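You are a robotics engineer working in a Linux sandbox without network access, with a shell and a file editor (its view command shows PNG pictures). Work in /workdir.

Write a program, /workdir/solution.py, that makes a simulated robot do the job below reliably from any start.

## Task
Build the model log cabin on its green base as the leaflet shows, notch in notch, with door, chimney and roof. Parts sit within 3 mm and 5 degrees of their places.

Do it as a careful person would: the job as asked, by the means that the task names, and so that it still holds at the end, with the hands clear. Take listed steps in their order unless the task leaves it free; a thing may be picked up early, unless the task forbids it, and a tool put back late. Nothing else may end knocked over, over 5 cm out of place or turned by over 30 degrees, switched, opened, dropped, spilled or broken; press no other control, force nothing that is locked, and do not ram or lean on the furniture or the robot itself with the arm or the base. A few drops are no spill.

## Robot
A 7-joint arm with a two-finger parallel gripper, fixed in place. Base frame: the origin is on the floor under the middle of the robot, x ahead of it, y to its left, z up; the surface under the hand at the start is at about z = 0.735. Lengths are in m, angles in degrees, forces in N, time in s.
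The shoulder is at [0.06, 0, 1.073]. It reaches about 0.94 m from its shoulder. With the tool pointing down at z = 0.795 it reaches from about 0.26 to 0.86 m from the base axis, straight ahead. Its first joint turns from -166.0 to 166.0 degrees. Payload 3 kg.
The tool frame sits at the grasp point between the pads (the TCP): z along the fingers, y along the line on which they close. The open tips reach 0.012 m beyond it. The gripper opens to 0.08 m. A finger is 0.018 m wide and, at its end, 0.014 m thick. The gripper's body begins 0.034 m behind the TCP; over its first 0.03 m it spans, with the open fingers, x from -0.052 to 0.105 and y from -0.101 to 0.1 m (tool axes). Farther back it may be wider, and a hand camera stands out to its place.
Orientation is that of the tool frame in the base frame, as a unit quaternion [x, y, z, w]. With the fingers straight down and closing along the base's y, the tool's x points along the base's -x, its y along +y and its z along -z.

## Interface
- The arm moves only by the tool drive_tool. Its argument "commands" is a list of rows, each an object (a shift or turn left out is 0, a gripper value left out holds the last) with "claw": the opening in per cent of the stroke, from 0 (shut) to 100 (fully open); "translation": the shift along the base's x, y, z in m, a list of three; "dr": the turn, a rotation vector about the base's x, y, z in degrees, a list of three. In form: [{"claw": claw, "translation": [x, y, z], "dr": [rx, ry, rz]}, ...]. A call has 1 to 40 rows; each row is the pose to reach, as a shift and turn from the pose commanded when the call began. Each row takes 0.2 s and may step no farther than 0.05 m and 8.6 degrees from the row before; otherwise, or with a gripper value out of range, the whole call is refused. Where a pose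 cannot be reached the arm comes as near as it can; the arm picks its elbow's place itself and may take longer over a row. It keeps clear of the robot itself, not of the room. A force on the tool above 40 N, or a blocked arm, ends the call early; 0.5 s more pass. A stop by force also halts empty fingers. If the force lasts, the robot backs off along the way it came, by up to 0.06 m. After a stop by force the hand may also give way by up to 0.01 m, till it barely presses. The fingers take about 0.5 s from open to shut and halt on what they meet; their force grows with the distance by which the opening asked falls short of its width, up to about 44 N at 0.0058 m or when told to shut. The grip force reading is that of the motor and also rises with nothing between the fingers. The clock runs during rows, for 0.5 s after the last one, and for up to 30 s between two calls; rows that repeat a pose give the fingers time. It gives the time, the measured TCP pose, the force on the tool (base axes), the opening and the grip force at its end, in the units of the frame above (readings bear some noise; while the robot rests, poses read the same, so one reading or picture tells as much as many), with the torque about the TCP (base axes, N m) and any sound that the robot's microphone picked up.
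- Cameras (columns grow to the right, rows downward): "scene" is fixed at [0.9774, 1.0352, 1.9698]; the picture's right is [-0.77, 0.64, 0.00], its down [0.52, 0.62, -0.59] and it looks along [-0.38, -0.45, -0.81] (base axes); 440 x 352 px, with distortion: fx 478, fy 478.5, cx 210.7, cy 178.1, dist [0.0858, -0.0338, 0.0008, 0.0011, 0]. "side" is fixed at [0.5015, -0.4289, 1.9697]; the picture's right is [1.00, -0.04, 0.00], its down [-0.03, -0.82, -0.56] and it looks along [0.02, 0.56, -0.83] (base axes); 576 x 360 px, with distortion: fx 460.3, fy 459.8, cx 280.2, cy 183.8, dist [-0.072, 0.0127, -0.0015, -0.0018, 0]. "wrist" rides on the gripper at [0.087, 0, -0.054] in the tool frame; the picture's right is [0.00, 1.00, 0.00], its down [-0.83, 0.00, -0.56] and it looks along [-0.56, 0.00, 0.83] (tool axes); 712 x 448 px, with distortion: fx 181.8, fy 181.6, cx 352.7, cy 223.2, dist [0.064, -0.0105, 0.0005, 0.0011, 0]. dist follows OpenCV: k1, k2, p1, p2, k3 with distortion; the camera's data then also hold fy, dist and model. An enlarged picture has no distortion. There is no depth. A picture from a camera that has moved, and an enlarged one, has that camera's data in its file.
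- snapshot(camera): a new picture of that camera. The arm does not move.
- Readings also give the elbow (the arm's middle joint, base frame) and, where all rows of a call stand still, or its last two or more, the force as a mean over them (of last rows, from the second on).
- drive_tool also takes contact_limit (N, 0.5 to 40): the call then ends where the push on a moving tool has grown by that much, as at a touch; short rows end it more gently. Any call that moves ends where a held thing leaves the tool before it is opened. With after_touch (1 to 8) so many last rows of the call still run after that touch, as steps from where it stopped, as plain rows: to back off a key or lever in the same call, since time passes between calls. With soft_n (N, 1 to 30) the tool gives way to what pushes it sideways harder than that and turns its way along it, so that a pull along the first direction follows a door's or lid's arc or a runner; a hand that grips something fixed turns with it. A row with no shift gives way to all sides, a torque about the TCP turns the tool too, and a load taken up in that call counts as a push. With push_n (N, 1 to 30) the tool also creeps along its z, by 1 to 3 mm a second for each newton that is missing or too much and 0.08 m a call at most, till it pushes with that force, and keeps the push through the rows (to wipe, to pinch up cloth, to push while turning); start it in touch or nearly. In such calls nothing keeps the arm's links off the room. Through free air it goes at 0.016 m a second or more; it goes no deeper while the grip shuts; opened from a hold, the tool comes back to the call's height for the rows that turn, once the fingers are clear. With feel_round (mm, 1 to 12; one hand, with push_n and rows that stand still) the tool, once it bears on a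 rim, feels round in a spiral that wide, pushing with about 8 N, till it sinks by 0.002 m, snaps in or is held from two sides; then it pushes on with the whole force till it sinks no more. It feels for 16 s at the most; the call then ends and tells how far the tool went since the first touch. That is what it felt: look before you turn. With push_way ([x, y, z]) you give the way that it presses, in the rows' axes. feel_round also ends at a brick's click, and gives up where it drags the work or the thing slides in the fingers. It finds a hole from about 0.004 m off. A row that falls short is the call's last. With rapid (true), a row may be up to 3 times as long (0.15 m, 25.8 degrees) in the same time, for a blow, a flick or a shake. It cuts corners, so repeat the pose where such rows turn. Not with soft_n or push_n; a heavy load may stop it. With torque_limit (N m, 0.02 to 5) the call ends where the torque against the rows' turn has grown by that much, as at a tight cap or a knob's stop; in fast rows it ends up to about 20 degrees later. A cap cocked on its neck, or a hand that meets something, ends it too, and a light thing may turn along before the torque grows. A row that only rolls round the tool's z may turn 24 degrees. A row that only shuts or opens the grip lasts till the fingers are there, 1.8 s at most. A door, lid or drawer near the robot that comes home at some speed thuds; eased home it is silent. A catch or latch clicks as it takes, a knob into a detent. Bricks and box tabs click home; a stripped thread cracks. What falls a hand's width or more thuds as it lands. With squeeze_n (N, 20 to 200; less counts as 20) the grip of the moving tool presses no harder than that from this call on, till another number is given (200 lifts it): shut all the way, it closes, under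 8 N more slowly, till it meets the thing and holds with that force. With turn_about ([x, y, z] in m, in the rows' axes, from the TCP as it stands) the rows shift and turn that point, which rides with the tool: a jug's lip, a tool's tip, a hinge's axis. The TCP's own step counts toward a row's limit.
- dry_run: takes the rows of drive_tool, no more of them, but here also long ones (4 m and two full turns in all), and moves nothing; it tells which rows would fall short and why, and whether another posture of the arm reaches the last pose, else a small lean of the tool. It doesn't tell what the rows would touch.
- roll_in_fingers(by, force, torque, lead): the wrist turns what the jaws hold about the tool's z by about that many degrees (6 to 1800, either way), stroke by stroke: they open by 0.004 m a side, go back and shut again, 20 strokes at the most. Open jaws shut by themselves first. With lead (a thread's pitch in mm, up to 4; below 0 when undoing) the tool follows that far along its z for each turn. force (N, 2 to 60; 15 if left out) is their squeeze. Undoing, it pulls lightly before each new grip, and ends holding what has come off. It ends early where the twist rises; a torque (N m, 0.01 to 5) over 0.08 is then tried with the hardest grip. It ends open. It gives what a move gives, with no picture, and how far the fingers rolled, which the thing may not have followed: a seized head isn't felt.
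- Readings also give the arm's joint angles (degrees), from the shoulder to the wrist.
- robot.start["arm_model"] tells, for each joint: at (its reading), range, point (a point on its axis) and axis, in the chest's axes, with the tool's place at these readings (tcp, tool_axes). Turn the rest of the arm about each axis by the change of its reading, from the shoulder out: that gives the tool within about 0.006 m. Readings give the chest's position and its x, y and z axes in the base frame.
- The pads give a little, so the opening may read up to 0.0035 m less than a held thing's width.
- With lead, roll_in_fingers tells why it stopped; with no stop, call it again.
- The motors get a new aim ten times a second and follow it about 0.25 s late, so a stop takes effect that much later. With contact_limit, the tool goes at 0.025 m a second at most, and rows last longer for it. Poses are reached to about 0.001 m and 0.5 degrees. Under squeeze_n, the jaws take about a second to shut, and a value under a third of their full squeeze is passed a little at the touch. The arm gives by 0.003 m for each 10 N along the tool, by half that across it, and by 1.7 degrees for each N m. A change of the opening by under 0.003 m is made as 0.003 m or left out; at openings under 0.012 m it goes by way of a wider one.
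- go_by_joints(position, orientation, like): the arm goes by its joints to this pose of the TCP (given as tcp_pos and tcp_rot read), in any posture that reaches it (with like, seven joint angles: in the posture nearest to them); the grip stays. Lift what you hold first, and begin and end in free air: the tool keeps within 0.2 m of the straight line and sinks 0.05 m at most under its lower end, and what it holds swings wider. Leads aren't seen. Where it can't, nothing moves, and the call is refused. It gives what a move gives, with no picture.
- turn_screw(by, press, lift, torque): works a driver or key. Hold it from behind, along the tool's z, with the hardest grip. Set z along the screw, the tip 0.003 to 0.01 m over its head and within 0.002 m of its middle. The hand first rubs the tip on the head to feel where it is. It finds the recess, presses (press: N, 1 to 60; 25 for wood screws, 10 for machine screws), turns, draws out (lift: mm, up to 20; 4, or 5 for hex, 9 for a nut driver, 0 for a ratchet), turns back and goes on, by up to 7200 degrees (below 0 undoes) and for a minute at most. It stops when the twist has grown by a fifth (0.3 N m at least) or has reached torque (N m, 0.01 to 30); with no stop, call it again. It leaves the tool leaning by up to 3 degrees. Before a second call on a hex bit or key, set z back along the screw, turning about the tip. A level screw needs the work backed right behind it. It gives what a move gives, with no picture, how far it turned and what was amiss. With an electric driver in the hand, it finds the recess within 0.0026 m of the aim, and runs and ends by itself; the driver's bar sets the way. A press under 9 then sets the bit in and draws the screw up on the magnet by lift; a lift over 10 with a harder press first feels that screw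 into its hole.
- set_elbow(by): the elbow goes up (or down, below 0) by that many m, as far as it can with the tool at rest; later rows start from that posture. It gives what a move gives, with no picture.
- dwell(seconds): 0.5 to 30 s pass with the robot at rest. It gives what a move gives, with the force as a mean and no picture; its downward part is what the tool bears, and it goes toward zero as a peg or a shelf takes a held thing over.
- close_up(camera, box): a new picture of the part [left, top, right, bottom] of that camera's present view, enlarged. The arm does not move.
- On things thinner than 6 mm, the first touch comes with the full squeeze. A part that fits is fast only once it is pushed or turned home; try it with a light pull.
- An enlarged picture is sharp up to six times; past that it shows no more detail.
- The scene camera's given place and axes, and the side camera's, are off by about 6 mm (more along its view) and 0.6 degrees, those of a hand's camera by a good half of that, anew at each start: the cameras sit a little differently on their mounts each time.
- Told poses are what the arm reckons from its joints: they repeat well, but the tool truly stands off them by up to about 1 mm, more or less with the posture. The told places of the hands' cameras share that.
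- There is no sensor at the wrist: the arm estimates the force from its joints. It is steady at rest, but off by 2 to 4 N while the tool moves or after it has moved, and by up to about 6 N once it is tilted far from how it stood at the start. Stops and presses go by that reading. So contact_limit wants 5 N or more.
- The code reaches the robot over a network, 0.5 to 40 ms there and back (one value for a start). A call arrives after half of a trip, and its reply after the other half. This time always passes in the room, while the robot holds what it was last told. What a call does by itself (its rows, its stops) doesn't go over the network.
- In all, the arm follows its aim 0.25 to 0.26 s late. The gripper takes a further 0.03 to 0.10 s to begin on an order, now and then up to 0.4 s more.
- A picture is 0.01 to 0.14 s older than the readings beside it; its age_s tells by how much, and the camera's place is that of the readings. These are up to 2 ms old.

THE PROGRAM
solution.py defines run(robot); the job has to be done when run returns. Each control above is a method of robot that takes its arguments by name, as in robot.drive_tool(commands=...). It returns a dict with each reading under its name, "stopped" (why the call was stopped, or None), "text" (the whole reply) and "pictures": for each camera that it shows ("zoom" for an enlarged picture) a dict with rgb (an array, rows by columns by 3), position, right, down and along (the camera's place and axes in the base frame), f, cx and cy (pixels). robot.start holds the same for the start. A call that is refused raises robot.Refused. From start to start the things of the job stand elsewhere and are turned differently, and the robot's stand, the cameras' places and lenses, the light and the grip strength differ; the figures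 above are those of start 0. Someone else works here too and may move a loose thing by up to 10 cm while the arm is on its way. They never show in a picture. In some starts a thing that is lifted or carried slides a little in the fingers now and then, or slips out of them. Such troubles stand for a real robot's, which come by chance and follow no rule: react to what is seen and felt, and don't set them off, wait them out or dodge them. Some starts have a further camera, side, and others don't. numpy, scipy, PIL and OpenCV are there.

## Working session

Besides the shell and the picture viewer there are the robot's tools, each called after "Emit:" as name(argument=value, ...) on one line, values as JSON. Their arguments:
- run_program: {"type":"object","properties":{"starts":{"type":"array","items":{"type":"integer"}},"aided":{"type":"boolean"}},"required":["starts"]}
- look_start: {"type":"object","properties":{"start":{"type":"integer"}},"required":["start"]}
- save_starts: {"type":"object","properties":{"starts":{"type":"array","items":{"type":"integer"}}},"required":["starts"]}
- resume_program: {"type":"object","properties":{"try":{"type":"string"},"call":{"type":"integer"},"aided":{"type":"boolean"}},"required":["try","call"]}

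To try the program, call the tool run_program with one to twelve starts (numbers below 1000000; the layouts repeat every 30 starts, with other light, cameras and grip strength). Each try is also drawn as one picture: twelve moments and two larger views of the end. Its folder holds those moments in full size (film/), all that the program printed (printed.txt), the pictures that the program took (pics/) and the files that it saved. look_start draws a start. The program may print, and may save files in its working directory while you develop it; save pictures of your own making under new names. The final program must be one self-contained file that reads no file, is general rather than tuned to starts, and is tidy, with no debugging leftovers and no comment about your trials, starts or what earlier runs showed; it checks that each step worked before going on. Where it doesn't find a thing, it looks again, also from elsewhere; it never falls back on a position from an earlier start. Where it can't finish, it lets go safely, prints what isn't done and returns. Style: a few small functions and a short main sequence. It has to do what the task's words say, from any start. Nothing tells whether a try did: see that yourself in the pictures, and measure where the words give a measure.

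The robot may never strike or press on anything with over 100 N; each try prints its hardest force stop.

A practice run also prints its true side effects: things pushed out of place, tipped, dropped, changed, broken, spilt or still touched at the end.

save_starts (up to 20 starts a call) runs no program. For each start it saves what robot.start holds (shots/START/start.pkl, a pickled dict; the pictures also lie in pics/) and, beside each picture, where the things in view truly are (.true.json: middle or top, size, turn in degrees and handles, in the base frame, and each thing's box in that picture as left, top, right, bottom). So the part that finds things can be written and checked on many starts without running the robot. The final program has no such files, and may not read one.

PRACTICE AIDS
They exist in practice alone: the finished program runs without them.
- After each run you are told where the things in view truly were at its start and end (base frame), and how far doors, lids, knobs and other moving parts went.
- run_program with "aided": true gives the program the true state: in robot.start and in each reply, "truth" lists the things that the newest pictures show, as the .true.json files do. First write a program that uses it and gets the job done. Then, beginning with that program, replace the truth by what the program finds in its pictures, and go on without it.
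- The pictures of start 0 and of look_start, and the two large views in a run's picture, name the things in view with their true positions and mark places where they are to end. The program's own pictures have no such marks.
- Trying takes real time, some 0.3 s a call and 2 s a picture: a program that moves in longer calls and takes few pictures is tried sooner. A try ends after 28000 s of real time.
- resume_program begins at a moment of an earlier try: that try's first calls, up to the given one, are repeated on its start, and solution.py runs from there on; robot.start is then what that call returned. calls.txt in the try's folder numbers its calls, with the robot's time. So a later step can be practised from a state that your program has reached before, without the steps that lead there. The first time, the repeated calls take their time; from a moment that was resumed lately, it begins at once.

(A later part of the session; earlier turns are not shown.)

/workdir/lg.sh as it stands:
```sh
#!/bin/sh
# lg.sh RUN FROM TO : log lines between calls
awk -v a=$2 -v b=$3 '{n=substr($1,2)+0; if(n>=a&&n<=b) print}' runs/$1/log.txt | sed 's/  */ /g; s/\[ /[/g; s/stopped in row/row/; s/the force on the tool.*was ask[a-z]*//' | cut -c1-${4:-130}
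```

Emit:
run_program(starts=[219,220,221,222,223,224,225,226,227,228,229,230])

```text
start 219: the program ran to its end; ended at 639 s after 411 calls; force stops 1, the hardest at 40 N; side effects: none; picture: runs/054_start219/film.png
truly, at the start (base frame, m): model cabin base middle [0.505, 0.454, 0.759], turned -45.0 degrees; long toy log middle [0.214, 0.504, 0.756], turned -45.0 degrees; long toy log middle [0.25, 0.54, 0.756], turned -45.0 degrees; short toy log middle [0.554, 0.165, 0.756], turned -45.0 degrees; short toy log middle [0.589, 0.2, 0.756], turned -45.0 degrees; long toy log middle [0.285, 0.575, 0.756], turned -45.0 degrees; long toy log middle [0.32, 0.61, 0.756], turned -45.0 degrees; short toy log middle [0.624, 0.236, 0.756], turned -45.0 degrees; short toy log middle [0.66, 0.271, 0.756], turned -45.0 degrees; long toy log middle [0.356, 0.646, 0.756], turned -45.0 degrees; long toy log middle [0.417, 0.784, 0.751], turned 20.0 degrees; toy gable middle [0.695, 0.306, 0.775], turned -45.0 degrees; toy roof panel middle [0.065, 0.721, 0.748], turned -164.0 degrees; toy gable middle [0.73, 0.342, 0.775], turned -45.0 degrees; toy roof panel middle [0.69, 0.038, 0.753], turned -110.0 degrees; toy ridge pole middle [0.35, 0.374, 0.752], turned -13.0 degrees
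truly, at the end (base frame, m): model cabin base middle [0.505, 0.454, 0.759], turned -45.0 degrees; long toy log middle [0.464, 0.432, 0.799], turned -45.0 degrees; long toy log middle [0.528, 0.496, 0.799], turned -45.0 degrees; short toy log middle [0.539, 0.422, 0.811], turned -135.0 degrees; short toy log middle [0.453, 0.506, 0.786], turned -135.0 degrees; long toy log middle [0.464, 0.431, 0.774], turned -45.0 degrees; long toy log middle [0.528, 0.496, 0.823], turned -46.0 degrees; short toy log middle [0.453, 0.507, 0.811], turned -135.0 degrees; short toy log middle [0.539, 0.421, 0.786], turned -135.0 degrees; long toy log middle [0.464, 0.432, 0.823], turned -45.0 degrees; long toy log middle [0.528, 0.496, 0.774], turned -45.0 degrees; toy gable middle [0.538, 0.42, 0.855], turned -135.0 degrees; toy roof panel middle [0.529, 0.497, 0.872], turned 134.0 degrees; toy gable middle [0.454, 0.506, 0.855], turned -135.0 degrees; toy roof panel middle [0.463, 0.429, 0.872], turned -46.0 degrees; toy ridge pole middle [0.496, 0.464, 0.883], turned 135.0 degrees

start 220: the program ran to its end; ended at 3078 s after 970 calls; force stops 0; side effects: cabin long0 on the floor; picture: runs/054_start220/film.png
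truly, at the start (base frame, m): model cabin base middle [0.47, 0.418, 0.759], turned -45.0 degrees; long toy log middle [0.142, 0.444, 0.747], turned -42.0 degrees; long toy log middle [0.214, 0.504, 0.756], turned -45.0 degrees; short toy log middle [0.518, 0.13, 0.756], turned -45.0 degrees; short toy log middle [0.554, 0.165, 0.756], turned -45.0 degrees; long toy log middle [0.25, 0.54, 0.756], turned -45.0 degrees; long toy log middle [0.285, 0.575, 0.756], turned -45.0 degrees; short toy log middle [0.589, 0.2, 0.756], turned -45.0 degrees; short toy log middle [0.624, 0.236, 0.756], turned -45.0 degrees; long toy log middle [0.32, 0.61, 0.756], turned -45.0 degrees; long toy log middle [0.287, 0.814, 0.747], turned 149.0 degrees; toy gable middle [0.686, 0.246, 0.775], turned 129.0 degrees; toy roof panel middle [0.125, 0.705, 0.752], turned -19.0 degrees; toy gable middle [0.695, 0.306, 0.775], turned -45.0 degrees; toy roof panel middle [0.71, 0.024, 0.752], turned -24.0 degrees; toy ridge pole middle [0.303, 0.323, 0.752], turned -22.0 degrees
truly, at the end (base frame, m): model cabin base middle [0.47, 0.418, 0.759], turned -45.0 degrees; long toy log middle [-0.089, 0.388, 0.016], turned -34.0 degrees; long toy log middle [0.429, 0.396, 0.799], turned 135.0 degrees; short toy log middle [0.418, 0.471, 0.811], turned -135.0 degrees; short toy log middle [0.503, 0.386, 0.811], turned -135.0 degrees; long toy log middle [0.492, 0.46, 0.774], turned -45.0 degrees; long toy log middle [0.492, 0.46, 0.799], turned -45.0 degrees; short toy log middle [0.418, 0.47, 0.787], turned -135.0 degrees; short toy log middle [0.503, 0.386, 0.787], turned -134.0 degrees; long toy log middle [0.429, 0.396, 0.774], turned -45.0 degrees; long toy log middle [0.287, 0.814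, 0.747], turned 149.0 degrees; toy gable middle [0.686, 0.246, 0.776], turned 129.0 degrees; toy roof panel middle [0.125, 0.705, 0.752], turned -19.0 degrees; toy gable middle [0.695, 0.306, 0.776], turned -45.0 degrees; toy roof panel middle [0.71, 0.024, 0.752], turned -24.0 degrees; toy ridge pole middle [0.224, 0.607, 0.752], turned -135.0 degrees
Trying again: the long log is not where it was
Trying again: no long log can be gripped
Trying again: no long log can be gripped
Trying again: no long log can be gripped
Trying again: no long log can be gripped
Trying again: no long log can be gripped
Trying again: no long log can be gripped
Trying again: no long log can be gripped
Trying again: no long log can be gripped
Trying again: no long log can be gripped
Trying again: the long log is not where it was
Trying again: the long log is not where it was
Not done: the long log could not be seated, so the steps from there on are left

start 221: the program ran to its end; ended at 808 s after 522 calls; force stops 0; side effects: none; picture: runs/054_start221/film.png
truly, at the start (base frame, m): model cabin base middle [0.505, 0.454, 0.759], turned -45.0 degrees; long toy log middle [0.214, 0.504, 0.756], turned -45.0 degrees; long toy log middle [0.25, 0.54, 0.756], turned -45.0 degrees; short toy log middle [0.554, 0.165, 0.756], turned -45.0 degrees; short toy log middle [0.589, 0.2, 0.756], turned -45.0 degrees; long toy log middle [0.285, 0.575, 0.756], turned -45.0 degrees; long toy log middle [0.32, 0.61, 0.756], turned -45.0 degrees; short toy log middle [0.624, 0.236, 0.756], turned -45.0 degrees; short toy log middle [0.66, 0.271, 0.756], turned -45.0 degrees; long toy log middle [0.356, 0.646, 0.756], turned -45.0 degrees; long toy log middle [0.436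, 0.773, 0.751], turned 52.0 degrees; toy gable middle [0.695, 0.306, 0.775], turned -45.0 degrees; toy roof panel middle [0.108, 0.615, 0.753], turned 42.0 degrees; toy gable middle [0.73, 0.342, 0.775], turned -45.0 degrees; toy roof panel middle [0.686, 0.028, 0.752], turned -46.0 degrees; toy ridge pole middle [0.251, 0.395, 0.743], turned 129.0 degrees
truly, at the end (base frame, m): model cabin base middle [0.505, 0.454, 0.759], turned -45.0 degrees; long toy log middle [0.463, 0.431, 0.799], turned -45.0 degrees; long toy log middle [0.527, 0.496, 0.799], turned -45.0 degrees; short toy log middle [0.453, 0.506, 0.811], turned -135.0 degrees; short toy log middle [0.539, 0.422, 0.811], turned -135.0 degrees; long toy log middle [0.464, 0.432, 0.774], turned -45.0 degrees; long toy log middle [0.527, 0.497, 0.823], turned -44.0 degrees; short toy log middle [0.453, 0.506, 0.786], turned -135.0 degrees; short toy log middle [0.539, 0.421, 0.786], turned -135.0 degrees; long toy log middle [0.464, 0.432, 0.823], turned -44.0 degrees; long toy log middle [0.527, 0.496, 0.774], turned 135.0 degrees; toy gable middle [0.538, 0.423, 0.855], turned -135.0 degrees; toy roof panel middle [0.529, 0.498, 0.872], turned 135.0 degrees; toy gable middle [0.453, 0.507, 0.855], turned -135.0 degrees; toy roof panel middle [0.462, 0.431, 0.872], turned 135.0 degrees; toy ridge pole middle [0.496, 0.465, 0.883], turned 135.0 degrees
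Trying again: the short log slipped out of the fingers
Trying again: the short log is not where it was
Trying again: the long log slipped out of the fingers
Trying again: the ridge pole does not go down

start 222: the program ran to its end; ended at 786 s after 456 calls; force stops 0; side effects: none; picture: runs/054_start222/film.png
truly, at the start (base frame, m): model cabin base middle [0.54, 0.489, 0.759], turned -45.0 degrees; long toy log middle [0.232, 0.489, 0.747], turned -48.0 degrees; long toy log middle [0.285, 0.575, 0.756], turned -45.0 degrees; short toy log middle [0.589, 0.2, 0.756], turned -45.0 degrees; short toy log middle [0.624, 0.236, 0.756], turned -45.0 degrees; long toy log middle [0.32, 0.61, 0.756], turned -45.0 degrees; long toy log middle [0.356, 0.646, 0.756], turned -45.0 degrees; short toy log middle [0.66, 0.271, 0.756], turned -45.0 degrees; short toy log middle [0.671, 0.329, 0.756], turned -44.0 degrees; long toy log middle [0.391, 0.681, 0.756], turned -45.0 degrees; long toy log middle [0.426, 0.716, 0.756], turned -45.0 degrees; toy gable middle [0.73, 0.342, 0.775], turned -45.0 degrees; toy roof panel middle [0.17, 0.786, 0.752], turned -63.0 degrees; toy gable middle [0.766, 0.377, 0.775], turned -45.0 degrees; toy roof panel middle [0.775, 0.12, 0.752], turned 117.0 degrees; toy ridge pole middle [0.381, 0.316, 0.743], turned 121.0 degrees
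truly, at the end (base frame, m): model cabin base middle [0.54, 0.489, 0.759], turned -45.0 degrees; long toy log middle [0.5, 0.467, 0.799], turned -45.0 degrees; long toy log middle [0.499, 0.467, 0.774], turned -45.0 degrees; short toy log middle [0.489, 0.541, 0.811], turned -135.0 degrees; short toy log middle [0.489, 0.542, 0.787], turned -135.0 degrees; long toy log middle [0.563, 0.53, 0.774], turned -45.0 degrees; long toy log middle [0.563, 0.531, 0.799], turned -46.0 degrees; short toy log middle [0.574, 0.456, 0.811], turned -135.0 degrees; short toy log middle [0.574, 0.456, 0.787], turned -135.0 degrees; long toy log middle [0.564, 0.531, 0.823], turned -45.0 degrees; long toy log middle [0.499, 0.467, 0.823], turned -45.0 degrees; toy gable middle [0.364, 0.7, 0.827], turned 18.0 degrees; toy roof panel middle [0.17, 0.786, 0.752], turned -63.0 degrees; toy gable middle [0.649, 0.279, 0.827], turned -97.0 degrees; toy roof panel middle [0.775, 0.12, 0.752], turned 117.0 degrees; toy ridge pole middle [0.321, 0.611, 0.752], turned 135.0 degrees
Trying again: the chimney slipped out of the fingers
Trying again: no chimney can be gripped
Trying again: no chimney can be gripped
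Trying again: no chimney can be gripped
Trying again: no chimney can be gripped
Trying again: no chimney can be gripped
Trying again: no chimney can be gripped
Trying again: no chimney can be gripped
Trying again: no chimney can be gripped
Trying again: no chimney can be gripped
Trying again: no chimney can be gripped
Trying again: no chimney can be gripped
Not done: the chimney could not be seated, so the steps from there on are left

start 223: the program ran to its end; ended at 728 s after 463 calls; force stops 0; side effects: none; picture: runs/054_start223/film.png
truly, at the start (base frame, m): model cabin base middle [0.47, 0.489, 0.759], turned -45.0 degrees; long toy log middle [0.179, 0.54, 0.756], turned -45.0 degrees; long toy log middle [0.214, 0.575, 0.756], turned -45.0 degrees; short toy log middle [0.518, 0.2, 0.756], turned -45.0 degrees; short toy log middle [0.554, 0.236, 0.756], turned -45.0 degrees; long toy log middle [0.249, 0.61, 0.756], turned -45.0 degrees; long toy log middle [0.285, 0.646, 0.756], turned -45.0 degrees; short toy log middle [0.589, 0.271, 0.756], turned -45.0 degrees; short toy log middle [0.624, 0.306, 0.756], turned -45.0 degrees; long toy log middle [0.32, 0.681, 0.756], turned -45.0 degrees; long toy log middle [0.356, 0.716, 0.756], turned -45.0 degrees; toy gable middle [0.66, 0.342, 0.775], turned -45.0 degrees; toy roof panel middle [0.035, 0.708, 0.752], turned 95.0 degrees; toy gable middle [0.695, 0.377, 0.775], turned -45.0 degrees; toy roof panel middle [0.654, 0.063, 0.752], turned 120.0 degrees; toy ridge pole middle [0.356, 0.377, 0.752], turned -45.0 degrees
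truly, at the end (base frame, m): model cabin base middle [0.47, 0.489, 0.759], turned -45.0 degrees; long toy log middle [0.492, 0.531, 0.799], turned -45.0 degrees; long toy log middle [0.429, 0.467, 0.774], turned 135.0 degrees; short toy log middle [0.417, 0.542, 0.811], turned -135.0 degrees; short toy log middle [0.418, 0.542, 0.786], turned -135.0 degrees; long toy log middle [0.492, 0.531, 0.774], turned -45.0 degrees; long toy log middle [0.428, 0.467, 0.799], turned -45.0 degrees; short toy log middle [0.502, 0.456, 0.811], turned -135.0 degrees; short toy log middle [0.503, 0.457, 0.786], turned 45.0 degrees; long toy log middle [0.492, 0.53, 0.823], turned -45.0 degrees; long toy log middle [0.428, 0.467, 0.823], turned -45.0 degrees; toy gable middle [0.502, 0.456, 0.855], turned -135.0 degrees; toy roof panel middle [0.493, 0.532, 0.872], turned 135.0 degrees; toy gable middle [0.418, 0.541, 0.855], turned -135.0 degrees; toy roof panel middle [0.427, 0.465, 0.872], turned 135.0 degrees; toy ridge pole middle [0.46, 0.499, 0.883], turned -45.0 degrees
Trying again: the long log is not where it was
Trying again: the short log slipped out of the fingers
Trying again: the short log slipped out of the fingers

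start 224: the program ran to its end; ended at 650 s after 423 calls; force stops 0; side effects: none; picture: runs/054_start224/film.png
truly, at the start (base frame, m): model cabin base middle [0.541, 0.348, 0.759], turned -45.0 degrees; long toy log middle [0.206, 0.547, 0.756], turned 55.0 degrees; long toy log middle [0.285, 0.433, 0.756], turned -45.0 degrees; short toy log middle [0.578, 0.033, 0.756], turned 133.0 degrees; short toy log middle [0.624, 0.094, 0.756], turned -45.0 degrees; long toy log middle [0.32, 0.469, 0.756], turned -45.0 degrees; long toy log middle [0.356, 0.504, 0.756], turned -45.0 degrees; short toy log middle [0.661, 0.146, 0.756], turned -46.0 degrees; short toy log middle [0.695, 0.165, 0.756], turned -45.0 degrees; long toy log middle [0.391, 0.54, 0.756], turned -45.0 degrees; long toy log middle [0.352, 0.779, 0.747], turned 135.0 degrees; toy gable middle [0.73, 0.2, 0.775], turned -45.0 degrees; toy roof panel middle [0.133, 0.67, 0.748], turned -173.0 degrees; toy gable middle [0.766, 0.235, 0.775], turned -45.0 degrees; toy roof panel middle [0.753, -0.045, 0.752], turned 97.0 degrees; toy ridge pole middle [0.409, 0.221, 0.752], turned -58.0 degrees
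truly, at the end (base frame, m): model cabin base middle [0.541, 0.348, 0.759], turned -45.0 degrees; long toy log middle [0.499, 0.325, 0.774], turned 135.0 degrees; long toy log middle [0.564, 0.39, 0.799], turned -45.0 degrees; short toy log middle [0.574, 0.315, 0.786], turned 45.0 degrees; short toy log middle [0.574, 0.315, 0.811], turned -135.0 degrees; long toy log middle [0.563, 0.389, 0.774], turned -44.0 degrees; long toy log middle [0.5, 0.325, 0.799], turned -45.0 degrees; short toy log middle [0.489, 0.4, 0.811], turned -135.0 degrees; short toy log middle [0.488, 0.4, 0.786], turned 45.0 degrees; long toy log middle [0.563, 0.39, 0.823], turned -45.0 degrees; long toy log middle [0.499, 0.325, 0.823], turned -45.0 degrees; toy gable middle [0.574, 0.314, 0.855], turned -135.0 degrees; toy roof panel middle [0.564, 0.391, 0.872], turned 135.0 degrees; toy gable middle [0.489, 0.4, 0.855], turned -135.0 degrees; toy roof panel middle [0.497, 0.324, 0.872], turned 135.0 degrees; toy ridge pole middle [0.531, 0.357, 0.883], turned -45.0 degrees

start 225: the program ran to its end; ended at 744 s after 476 calls; force stops 0; side effects: none; picture: runs/054_start225/film.png
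truly, at the start (base frame, m): model cabin base middle [0.505, 0.383, 0.759], turned -45.0 degrees; long toy log middle [0.214, 0.433, 0.756], turned -45.0 degrees; long toy log middle [0.25, 0.469, 0.756], turned -45.0 degrees; short toy log middle [0.554, 0.094, 0.756], turned -45.0 degrees; short toy log middle [0.605, 0.098, 0.756], turned 137.0 degrees; long toy log middle [0.285, 0.504, 0.756], turned -45.0 degrees; long toy log middle [0.32, 0.54, 0.756], turned -45.0 degrees; short toy log middle [0.624, 0.165, 0.756], turned -45.0 degrees; short toy log middle [0.66, 0.2, 0.756], turned -45.0 degrees; long toy log middle [0.412, 0.644, 0.754], turned -137.0 degrees; long toy log middle [0.316, 0.772, 0.752], turned 99.0 degrees; toy gable middle [0.695, 0.235, 0.775], turned -45.0 degrees; toy roof panel middle [0.151, 0.681, 0.752], turned -44.0 degrees; toy gable middle [0.73, 0.271, 0.775], turned -45.0 degrees; toy roof panel middle [0.771, 0.01, 0.752], turned 48.0 degrees; toy ridge pole middle [0.349, 0.27, 0.752], turned -38.0 degrees
truly, at the end (base frame, m): model cabin base middle [0.505, 0.383, 0.759], turned -45.0 degrees; long toy log middle [0.527, 0.424, 0.823], turned -45.0 degrees; long toy log middle [0.464, 0.361, 0.799], turned -45.0 degrees; short toy log middle [0.453, 0.435, 0.811], turned -135.0 degrees; short toy log middle [0.538, 0.35, 0.811], turned 45.0 degrees; long toy log middle [0.527, 0.424, 0.799], turned -45.0 degrees; long toy log middle [0.463, 0.36, 0.823], turned -45.0 degrees; short toy log middle [0.453, 0.435, 0.786], turned -135.0 degrees; short toy log middle [0.538, 0.35, 0.786], turned -135.0 degrees; long toy log middle [0.528, 0.424, 0.774], turned -45.0 degrees; long toy log middle [0.464, 0.361,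 0.774], turned -45.0 degrees; toy gable middle [0.538, 0.349, 0.855], turned -135.0 degrees; toy roof panel middle [0.461, 0.359, 0.872], turned -45.0 degrees; toy gable middle [0.452, 0.435, 0.855], turned -136.0 degrees; toy roof panel middle [0.529, 0.426, 0.872], turned 135.0 degrees; toy ridge pole middle [0.495, 0.392, 0.883], turned 135.0 degrees
Trying again: the short log slipped out of the fingers
Trying again: the ridge pole slipped out of the fingers

start 226: the program ran to its end; ended at 693 s after 452 calls; force stops 0; side effects: none; picture: runs/054_start226/film.png
truly, at the start (base frame, m): model cabin base middle [0.678, -0.087, 0.759], turned -90.0 degrees; long toy log middle [0.452, 0.214, 0.747], turned 82.0 degrees; long toy log middle [0.558, 0.155, 0.756], turned -90.0 degrees; short toy log middle [0.505, -0.367, 0.756], turned -94.0 degrees; short toy log middle [0.558, -0.325, 0.756], turned -90.0 degrees; long toy log middle [0.608, 0.155, 0.756], turned -90.0 degrees; long toy log middle [0.658, 0.155, 0.756], turned -90.0 degrees; short toy log middle [0.608, -0.325, 0.756], turned -90.0 degrees; short toy log middle [0.658, -0.325, 0.756], turned -90.0 degrees; long toy log middle [0.708, 0.155, 0.756], turned -90.0 degrees; long toy log middle [0.758, 0.155, 0.756], turned -90.0 degrees; toy gable middle [0.708, -0.325, 0.775], turned -90.0 degrees; toy roof panel middle [0.573, 0.362, 0.754], turned 179.0 degrees; toy gable middle [0.758, -0.325, 0.775], turned -90.0 degrees; toy roof panel middle [0.606, -0.517, 0.756], turned -164.0 degrees; toy ridge pole middle [0.457, -0.038, 0.743], turned 83.0 degrees
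truly, at the end (base frame, m): model cabin base middle [0.678, -0.087, 0.759], turned -90.0 degrees; long toy log middle [0.633, -0.073, 0.774], turned 90.0 degrees; long toy log middle [0.723, -0.072, 0.799], turned -90.0 degrees; short toy log middle [0.678, -0.133, 0.811], turned 180.0 degrees; short toy log middle [0.678, -0.133, 0.786], turned 180.0 degrees; long toy log middle [0.723, -0.073, 0.774], turned -90.0 degrees; long toy log middle [0.633, -0.073, 0.799], turned -90.0 degrees; short toy log middle [0.678, -0.013, 0.786], turned -180.0 degrees; short toy log middle [0.679, -0.013, 0.811], turned -180.0 degrees; long toy log middle [0.723, -0.073, 0.823], turned -90.0 degrees; long toy log middle [0.633, -0.073, 0.823], turned -90.0 degrees; toy gable middle [0.677, -0.134, 0.855], turned 179.0 degrees; toy roof panel middle [0.631, -0.073, 0.872], turned -91.0 degrees; toy gable middle [0.679, -0.014, 0.855], turned 180.0 degrees; toy roof panel middle [0.725, -0.074, 0.872], turned 89.0 degrees; toy ridge pole middle [0.678, -0.074, 0.883], turned 90.0 degrees
Trying again: the short log is not where it was
Trying again: the ridge pole does not stay put

start 227: the program ran to its end; ended at 615 s after 410 calls; force stops 0; side effects: none; picture: runs/054_start227/film.png
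truly, at the start (base frame, m): model cabin base middle [0.528, 0.013, 0.759], turned -90.0 degrees; long toy log middle [0.358, 0.255, 0.756], turned -90.0 degrees; long toy log middle [0.408, 0.255, 0.756], turned -90.0 degrees; short toy log middle [0.358, -0.225, 0.756], turned -90.0 degrees; short toy log middle [0.408, -0.225, 0.756], turned -90.0 degrees; long toy log middle [0.458, 0.255, 0.756], turned -90.0 degrees; long toy log middle [0.508, 0.255, 0.756], turned -90.0 degrees; short toy log middle [0.458, -0.225, 0.756], turned -90.0 degrees; short toy log middle [0.507, -0.207, 0.756], turned 99.0 degrees; long toy log middle [0.558, 0.255, 0.756], turned -90.0 degrees; long toy log middle [0.608, 0.255, 0.756], turned -90.0 degrees; toy gable middle [0.558, -0.225, 0.775], turned -90.0 degrees; toy roof panel middle [0.394, 0.465, 0.753], turned -1.0 degrees; toy gable middle [0.608, -0.225, 0.775], turned -90.0 degrees; toy roof panel middle [0.435, -0.377, 0.756], turned 0.0 degrees; toy ridge pole middle [0.368, 0.015, 0.752], turned -90.0 degrees
truly, at the end (base frame, m): model cabin base middle [0.528, 0.014, 0.759], turned -90.0 degrees; long toy log middle [0.483, 0.027, 0.799], turned -90.0 degrees; long toy log middle [0.484, 0.027, 0.774], turned -90.0 degrees; short toy log middle [0.529, 0.087, 0.811], turned -180.0 degrees; short toy log middle [0.528, -0.033, 0.811], turned -180.0 degrees; long toy log middle [0.574, 0.027, 0.774], turned -90.0 degrees; long toy log middle [0.573, 0.027, 0.799], turned -90.0 degrees; short toy log middle [0.528, 0.088, 0.786], turned -180.0 degrees; short toy log middle [0.529, -0.032, 0.786], turned 0.0 degrees; long toy log middle [0.573, 0.027, 0.823], turned -90.0 degrees; long toy log middle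 [0.483, 0.027, 0.823], turned -90.0 degrees; toy gable middle [0.527, -0.034, 0.855], turned -180.0 degrees; toy roof panel middle [0.48, 0.026, 0.872], turned -90.0 degrees; toy gable middle [0.528, 0.087, 0.855], turned 180.0 degrees; toy roof panel middle [0.575, 0.026, 0.872], turned 90.0 degrees; toy ridge pole middle [0.528, 0.027, 0.883], turned -90.0 degrees

start 228: the program ran to its end; ended at 752 s after 461 calls; force stops 0; side effects: none; picture: runs/054_start228/film.png
truly, at the start (base frame, m): model cabin base middle [0.472, 0.415, 0.759], turned -45.0 degrees; long toy log middle [0.181, 0.468, 0.756], turned -45.0 degrees; long toy log middle [0.217, 0.503, 0.756], turned -45.0 degrees; short toy log middle [0.518, 0.126, 0.756], turned -45.0 degrees; short toy log middle [0.554, 0.161, 0.756], turned -45.0 degrees; long toy log middle [0.253, 0.538, 0.756], turned -45.0 degrees; long toy log middle [0.288, 0.573, 0.756], turned -45.0 degrees; short toy log middle [0.59, 0.196, 0.756], turned -45.0 degrees; short toy log middle [0.625, 0.231, 0.756], turned -45.0 degrees; long toy log middle [0.324, 0.608, 0.756], turned -45.0 degrees; long toy log middle [0.362, 0.747, 0.752], turned -163.0 degrees; toy gable middle [0.661, 0.266, 0.775], turned -45.0 degrees; toy roof panel middle [0.092, 0.632, 0.756], turned -157.0 degrees; toy gable middle [0.696, 0.301, 0.775], turned -45.0 degrees; toy roof panel middle [0.701, 0.048, 0.752], turned -52.0 degrees; toy ridge pole middle [0.357, 0.304, 0.752], turned -45.0 degrees
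truly, at the end (base frame, m): model cabin base middle [0.472, 0.415, 0.759], turned -45.0 degrees; long toy log middle [0.43, 0.394, 0.823], turned -45.0 degrees; long toy log middle [0.495, 0.457, 0.799], turned -46.0 degrees; short toy log middle [0.421, 0.468, 0.811], turned -135.0 degrees; short toy log middle [0.421, 0.468, 0.786], turned -135.0 degrees; long toy log middle [0.431, 0.394, 0.774], turned -45.0 degrees; long toy log middle [0.431, 0.394, 0.799], turned -46.0 degrees; short toy log middle [0.505, 0.382, 0.811], turned -136.0 degrees; short toy log middle [0.505, 0.383, 0.786], turned 44.0 degrees; long toy log middle [0.495, 0.457, 0.823], turned -45.0 degrees; long toy log middle [0.495, 0.457, 0.774], turned -46.0 degrees; toy gable middle [0.505, 0.382, 0.855], turned -136.0 degrees; toy roof panel middle [0.429, 0.392, 0.872], turned 134.0 degrees; toy gable middle [0.421, 0.468, 0.855], turned -135.0 degrees; toy roof panel middle [0.496, 0.458, 0.872], turned -46.0 degrees; toy ridge pole middle [0.463, 0.425, 0.883], turned -46.0 degrees
Trying again: the short log is not where it was
Trying again: the arm does not keep to its way

start 229: the program ran to its end; ended at 667 s after 421 calls; force stops 0; side effects: none; picture: runs/054_start229/film.png
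truly, at the start (base frame, m): model cabin base middle [0.47, 0.348, 0.759], turned -45.0 degrees; long toy log middle [0.05, 0.455, 0.747], turned 132.0 degrees; long toy log middle [0.214, 0.433, 0.756], turned -45.0 degrees; short toy log middle [0.518, 0.059, 0.756], turned -45.0 degrees; short toy log middle [0.554, 0.094, 0.756], turned -45.0 degrees; long toy log middle [0.25, 0.469, 0.756], turned -45.0 degrees; long toy log middle [0.285, 0.504, 0.756], turned -45.0 degrees; short toy log middle [0.589, 0.129, 0.756], turned -45.0 degrees; short toy log middle [0.624, 0.165, 0.756], turned -45.0 degrees; long toy log middle [0.324, 0.559, 0.756], turned 139.0 degrees; long toy log middle [0.408, 0.659, 0.751], turned 55.0 degrees; toy gable middle [0.66, 0.2, 0.775], turned -45.0 degrees; toy roof panel middle [0.079, 0.611, 0.752], turned -50.0 degrees; toy gable middle [0.695, 0.235, 0.775], turned -45.0 degrees; toy roof panel middle [0.677, -0.075, 0.752], turned -63.0 degrees; toy ridge pole middle [0.287, 0.257, 0.752], turned -15.0 degrees
truly, at the end (base frame, m): model cabin base middle [0.47, 0.348, 0.759], turned -45.0 degrees; long toy log middle [0.428, 0.326, 0.823], turned 135.0 degrees; long toy log middle [0.493, 0.389, 0.799], turned -45.0 degrees; short toy log middle [0.418, 0.4, 0.811], turned -135.0 degrees; short toy log middle [0.504, 0.315, 0.811], turned -135.0 degrees; long toy log middle [0.428, 0.326, 0.774], turned -45.0 degrees; long toy log middle [0.429, 0.326, 0.799], turned -45.0 degrees; short toy log middle [0.503, 0.315, 0.786], turned -135.0 degrees; short toy log middle [0.418, 0.4, 0.786], turned -135.0 degrees; long toy log middle [0.492, 0.389, 0.823], turned 135.0 degrees; long toy log middle [0.492, 0.389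, 0.774], turned 135.0 degrees; toy gable middle [0.503, 0.314, 0.855], turned -135.0 degrees; toy roof panel middle [0.494, 0.39, 0.872], turned -45.0 degrees; toy gable middle [0.417, 0.4, 0.855], turned -135.0 degrees; toy roof panel middle [0.427, 0.323, 0.872], turned 135.0 degrees; toy ridge pole middle [0.46, 0.358, 0.883], turned -45.0 degrees

start 230: the program ran to its end; ended at 669 s after 443 calls; force stops 0; side effects: none; picture: runs/054_start230/film.png
truly, at the start (base frame, m): model cabin base middle [0.541, 0.418, 0.759], turned -45.0 degrees; long toy log middle [0.176, 0.466, 0.747], turned 127.0 degrees; long toy log middle [0.285, 0.504, 0.756], turned -45.0 degrees; short toy log middle [0.589, 0.13, 0.756], turned -45.0 degrees; short toy log middle [0.624, 0.165, 0.756], turned -45.0 degrees; long toy log middle [0.32, 0.54, 0.756], turned -45.0 degrees; long toy log middle [0.356, 0.575, 0.756], turned -45.0 degrees; short toy log middle [0.66, 0.2, 0.756], turned -45.0 degrees; short toy log middle [0.695, 0.236, 0.756], turned -45.0 degrees; long toy log middle [0.391, 0.61, 0.756], turned -45.0 degrees; long toy log middle [0.426, 0.646, 0.756], turned -45.0 degrees; toy gable middle [0.73, 0.271, 0.775], turned -45.0 degrees; toy roof panel middle [0.104, 0.655, 0.752], turned 139.0 degrees; toy gable middle [0.766, 0.306, 0.775], turned -45.0 degrees; toy roof panel middle [0.761, 0.02, 0.752], turned -16.0 degrees; toy ridge pole middle [0.39, 0.332, 0.752], turned -49.0 degrees
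truly, at the end (base frame, m): model cabin base middle [0.541, 0.418, 0.759], turned -45.0 degrees; long toy log middle [0.563, 0.46, 0.774], turned 135.0 degrees; long toy log middle [0.563, 0.46, 0.799], turned -45.0 degrees; short toy log middle [0.573, 0.385, 0.811], turned -135.0 degrees; short toy log middle [0.489, 0.471, 0.786], turned -135.0 degrees; long toy log middle [0.499, 0.396, 0.774], turned -45.0 degrees; long toy log middle [0.499, 0.396, 0.799], turned -45.0 degrees; short toy log middle [0.488, 0.47, 0.811], turned -134.0 degrees; short toy log middle [0.573, 0.386, 0.786], turned -135.0 degrees; long toy log middle [0.563, 0.46, 0.823], turned -45.0 degrees; long toy log middle [0.5, 0.396, 0.823], turned -45.0 degrees; toy gable middle [0.574, 0.386, 0.855], turned -135.0 degrees; toy roof panel middle [0.498, 0.395, 0.872], turned 135.0 degrees; toy gable middle [0.489, 0.47, 0.855], turned -135.0 degrees; toy roof panel middle [0.564, 0.462, 0.872], turned 135.0 degrees; toy ridge pole middle [0.531, 0.428, 0.883], turned -45.0 degrees
Trying again: the ridge pole is not where it was
```

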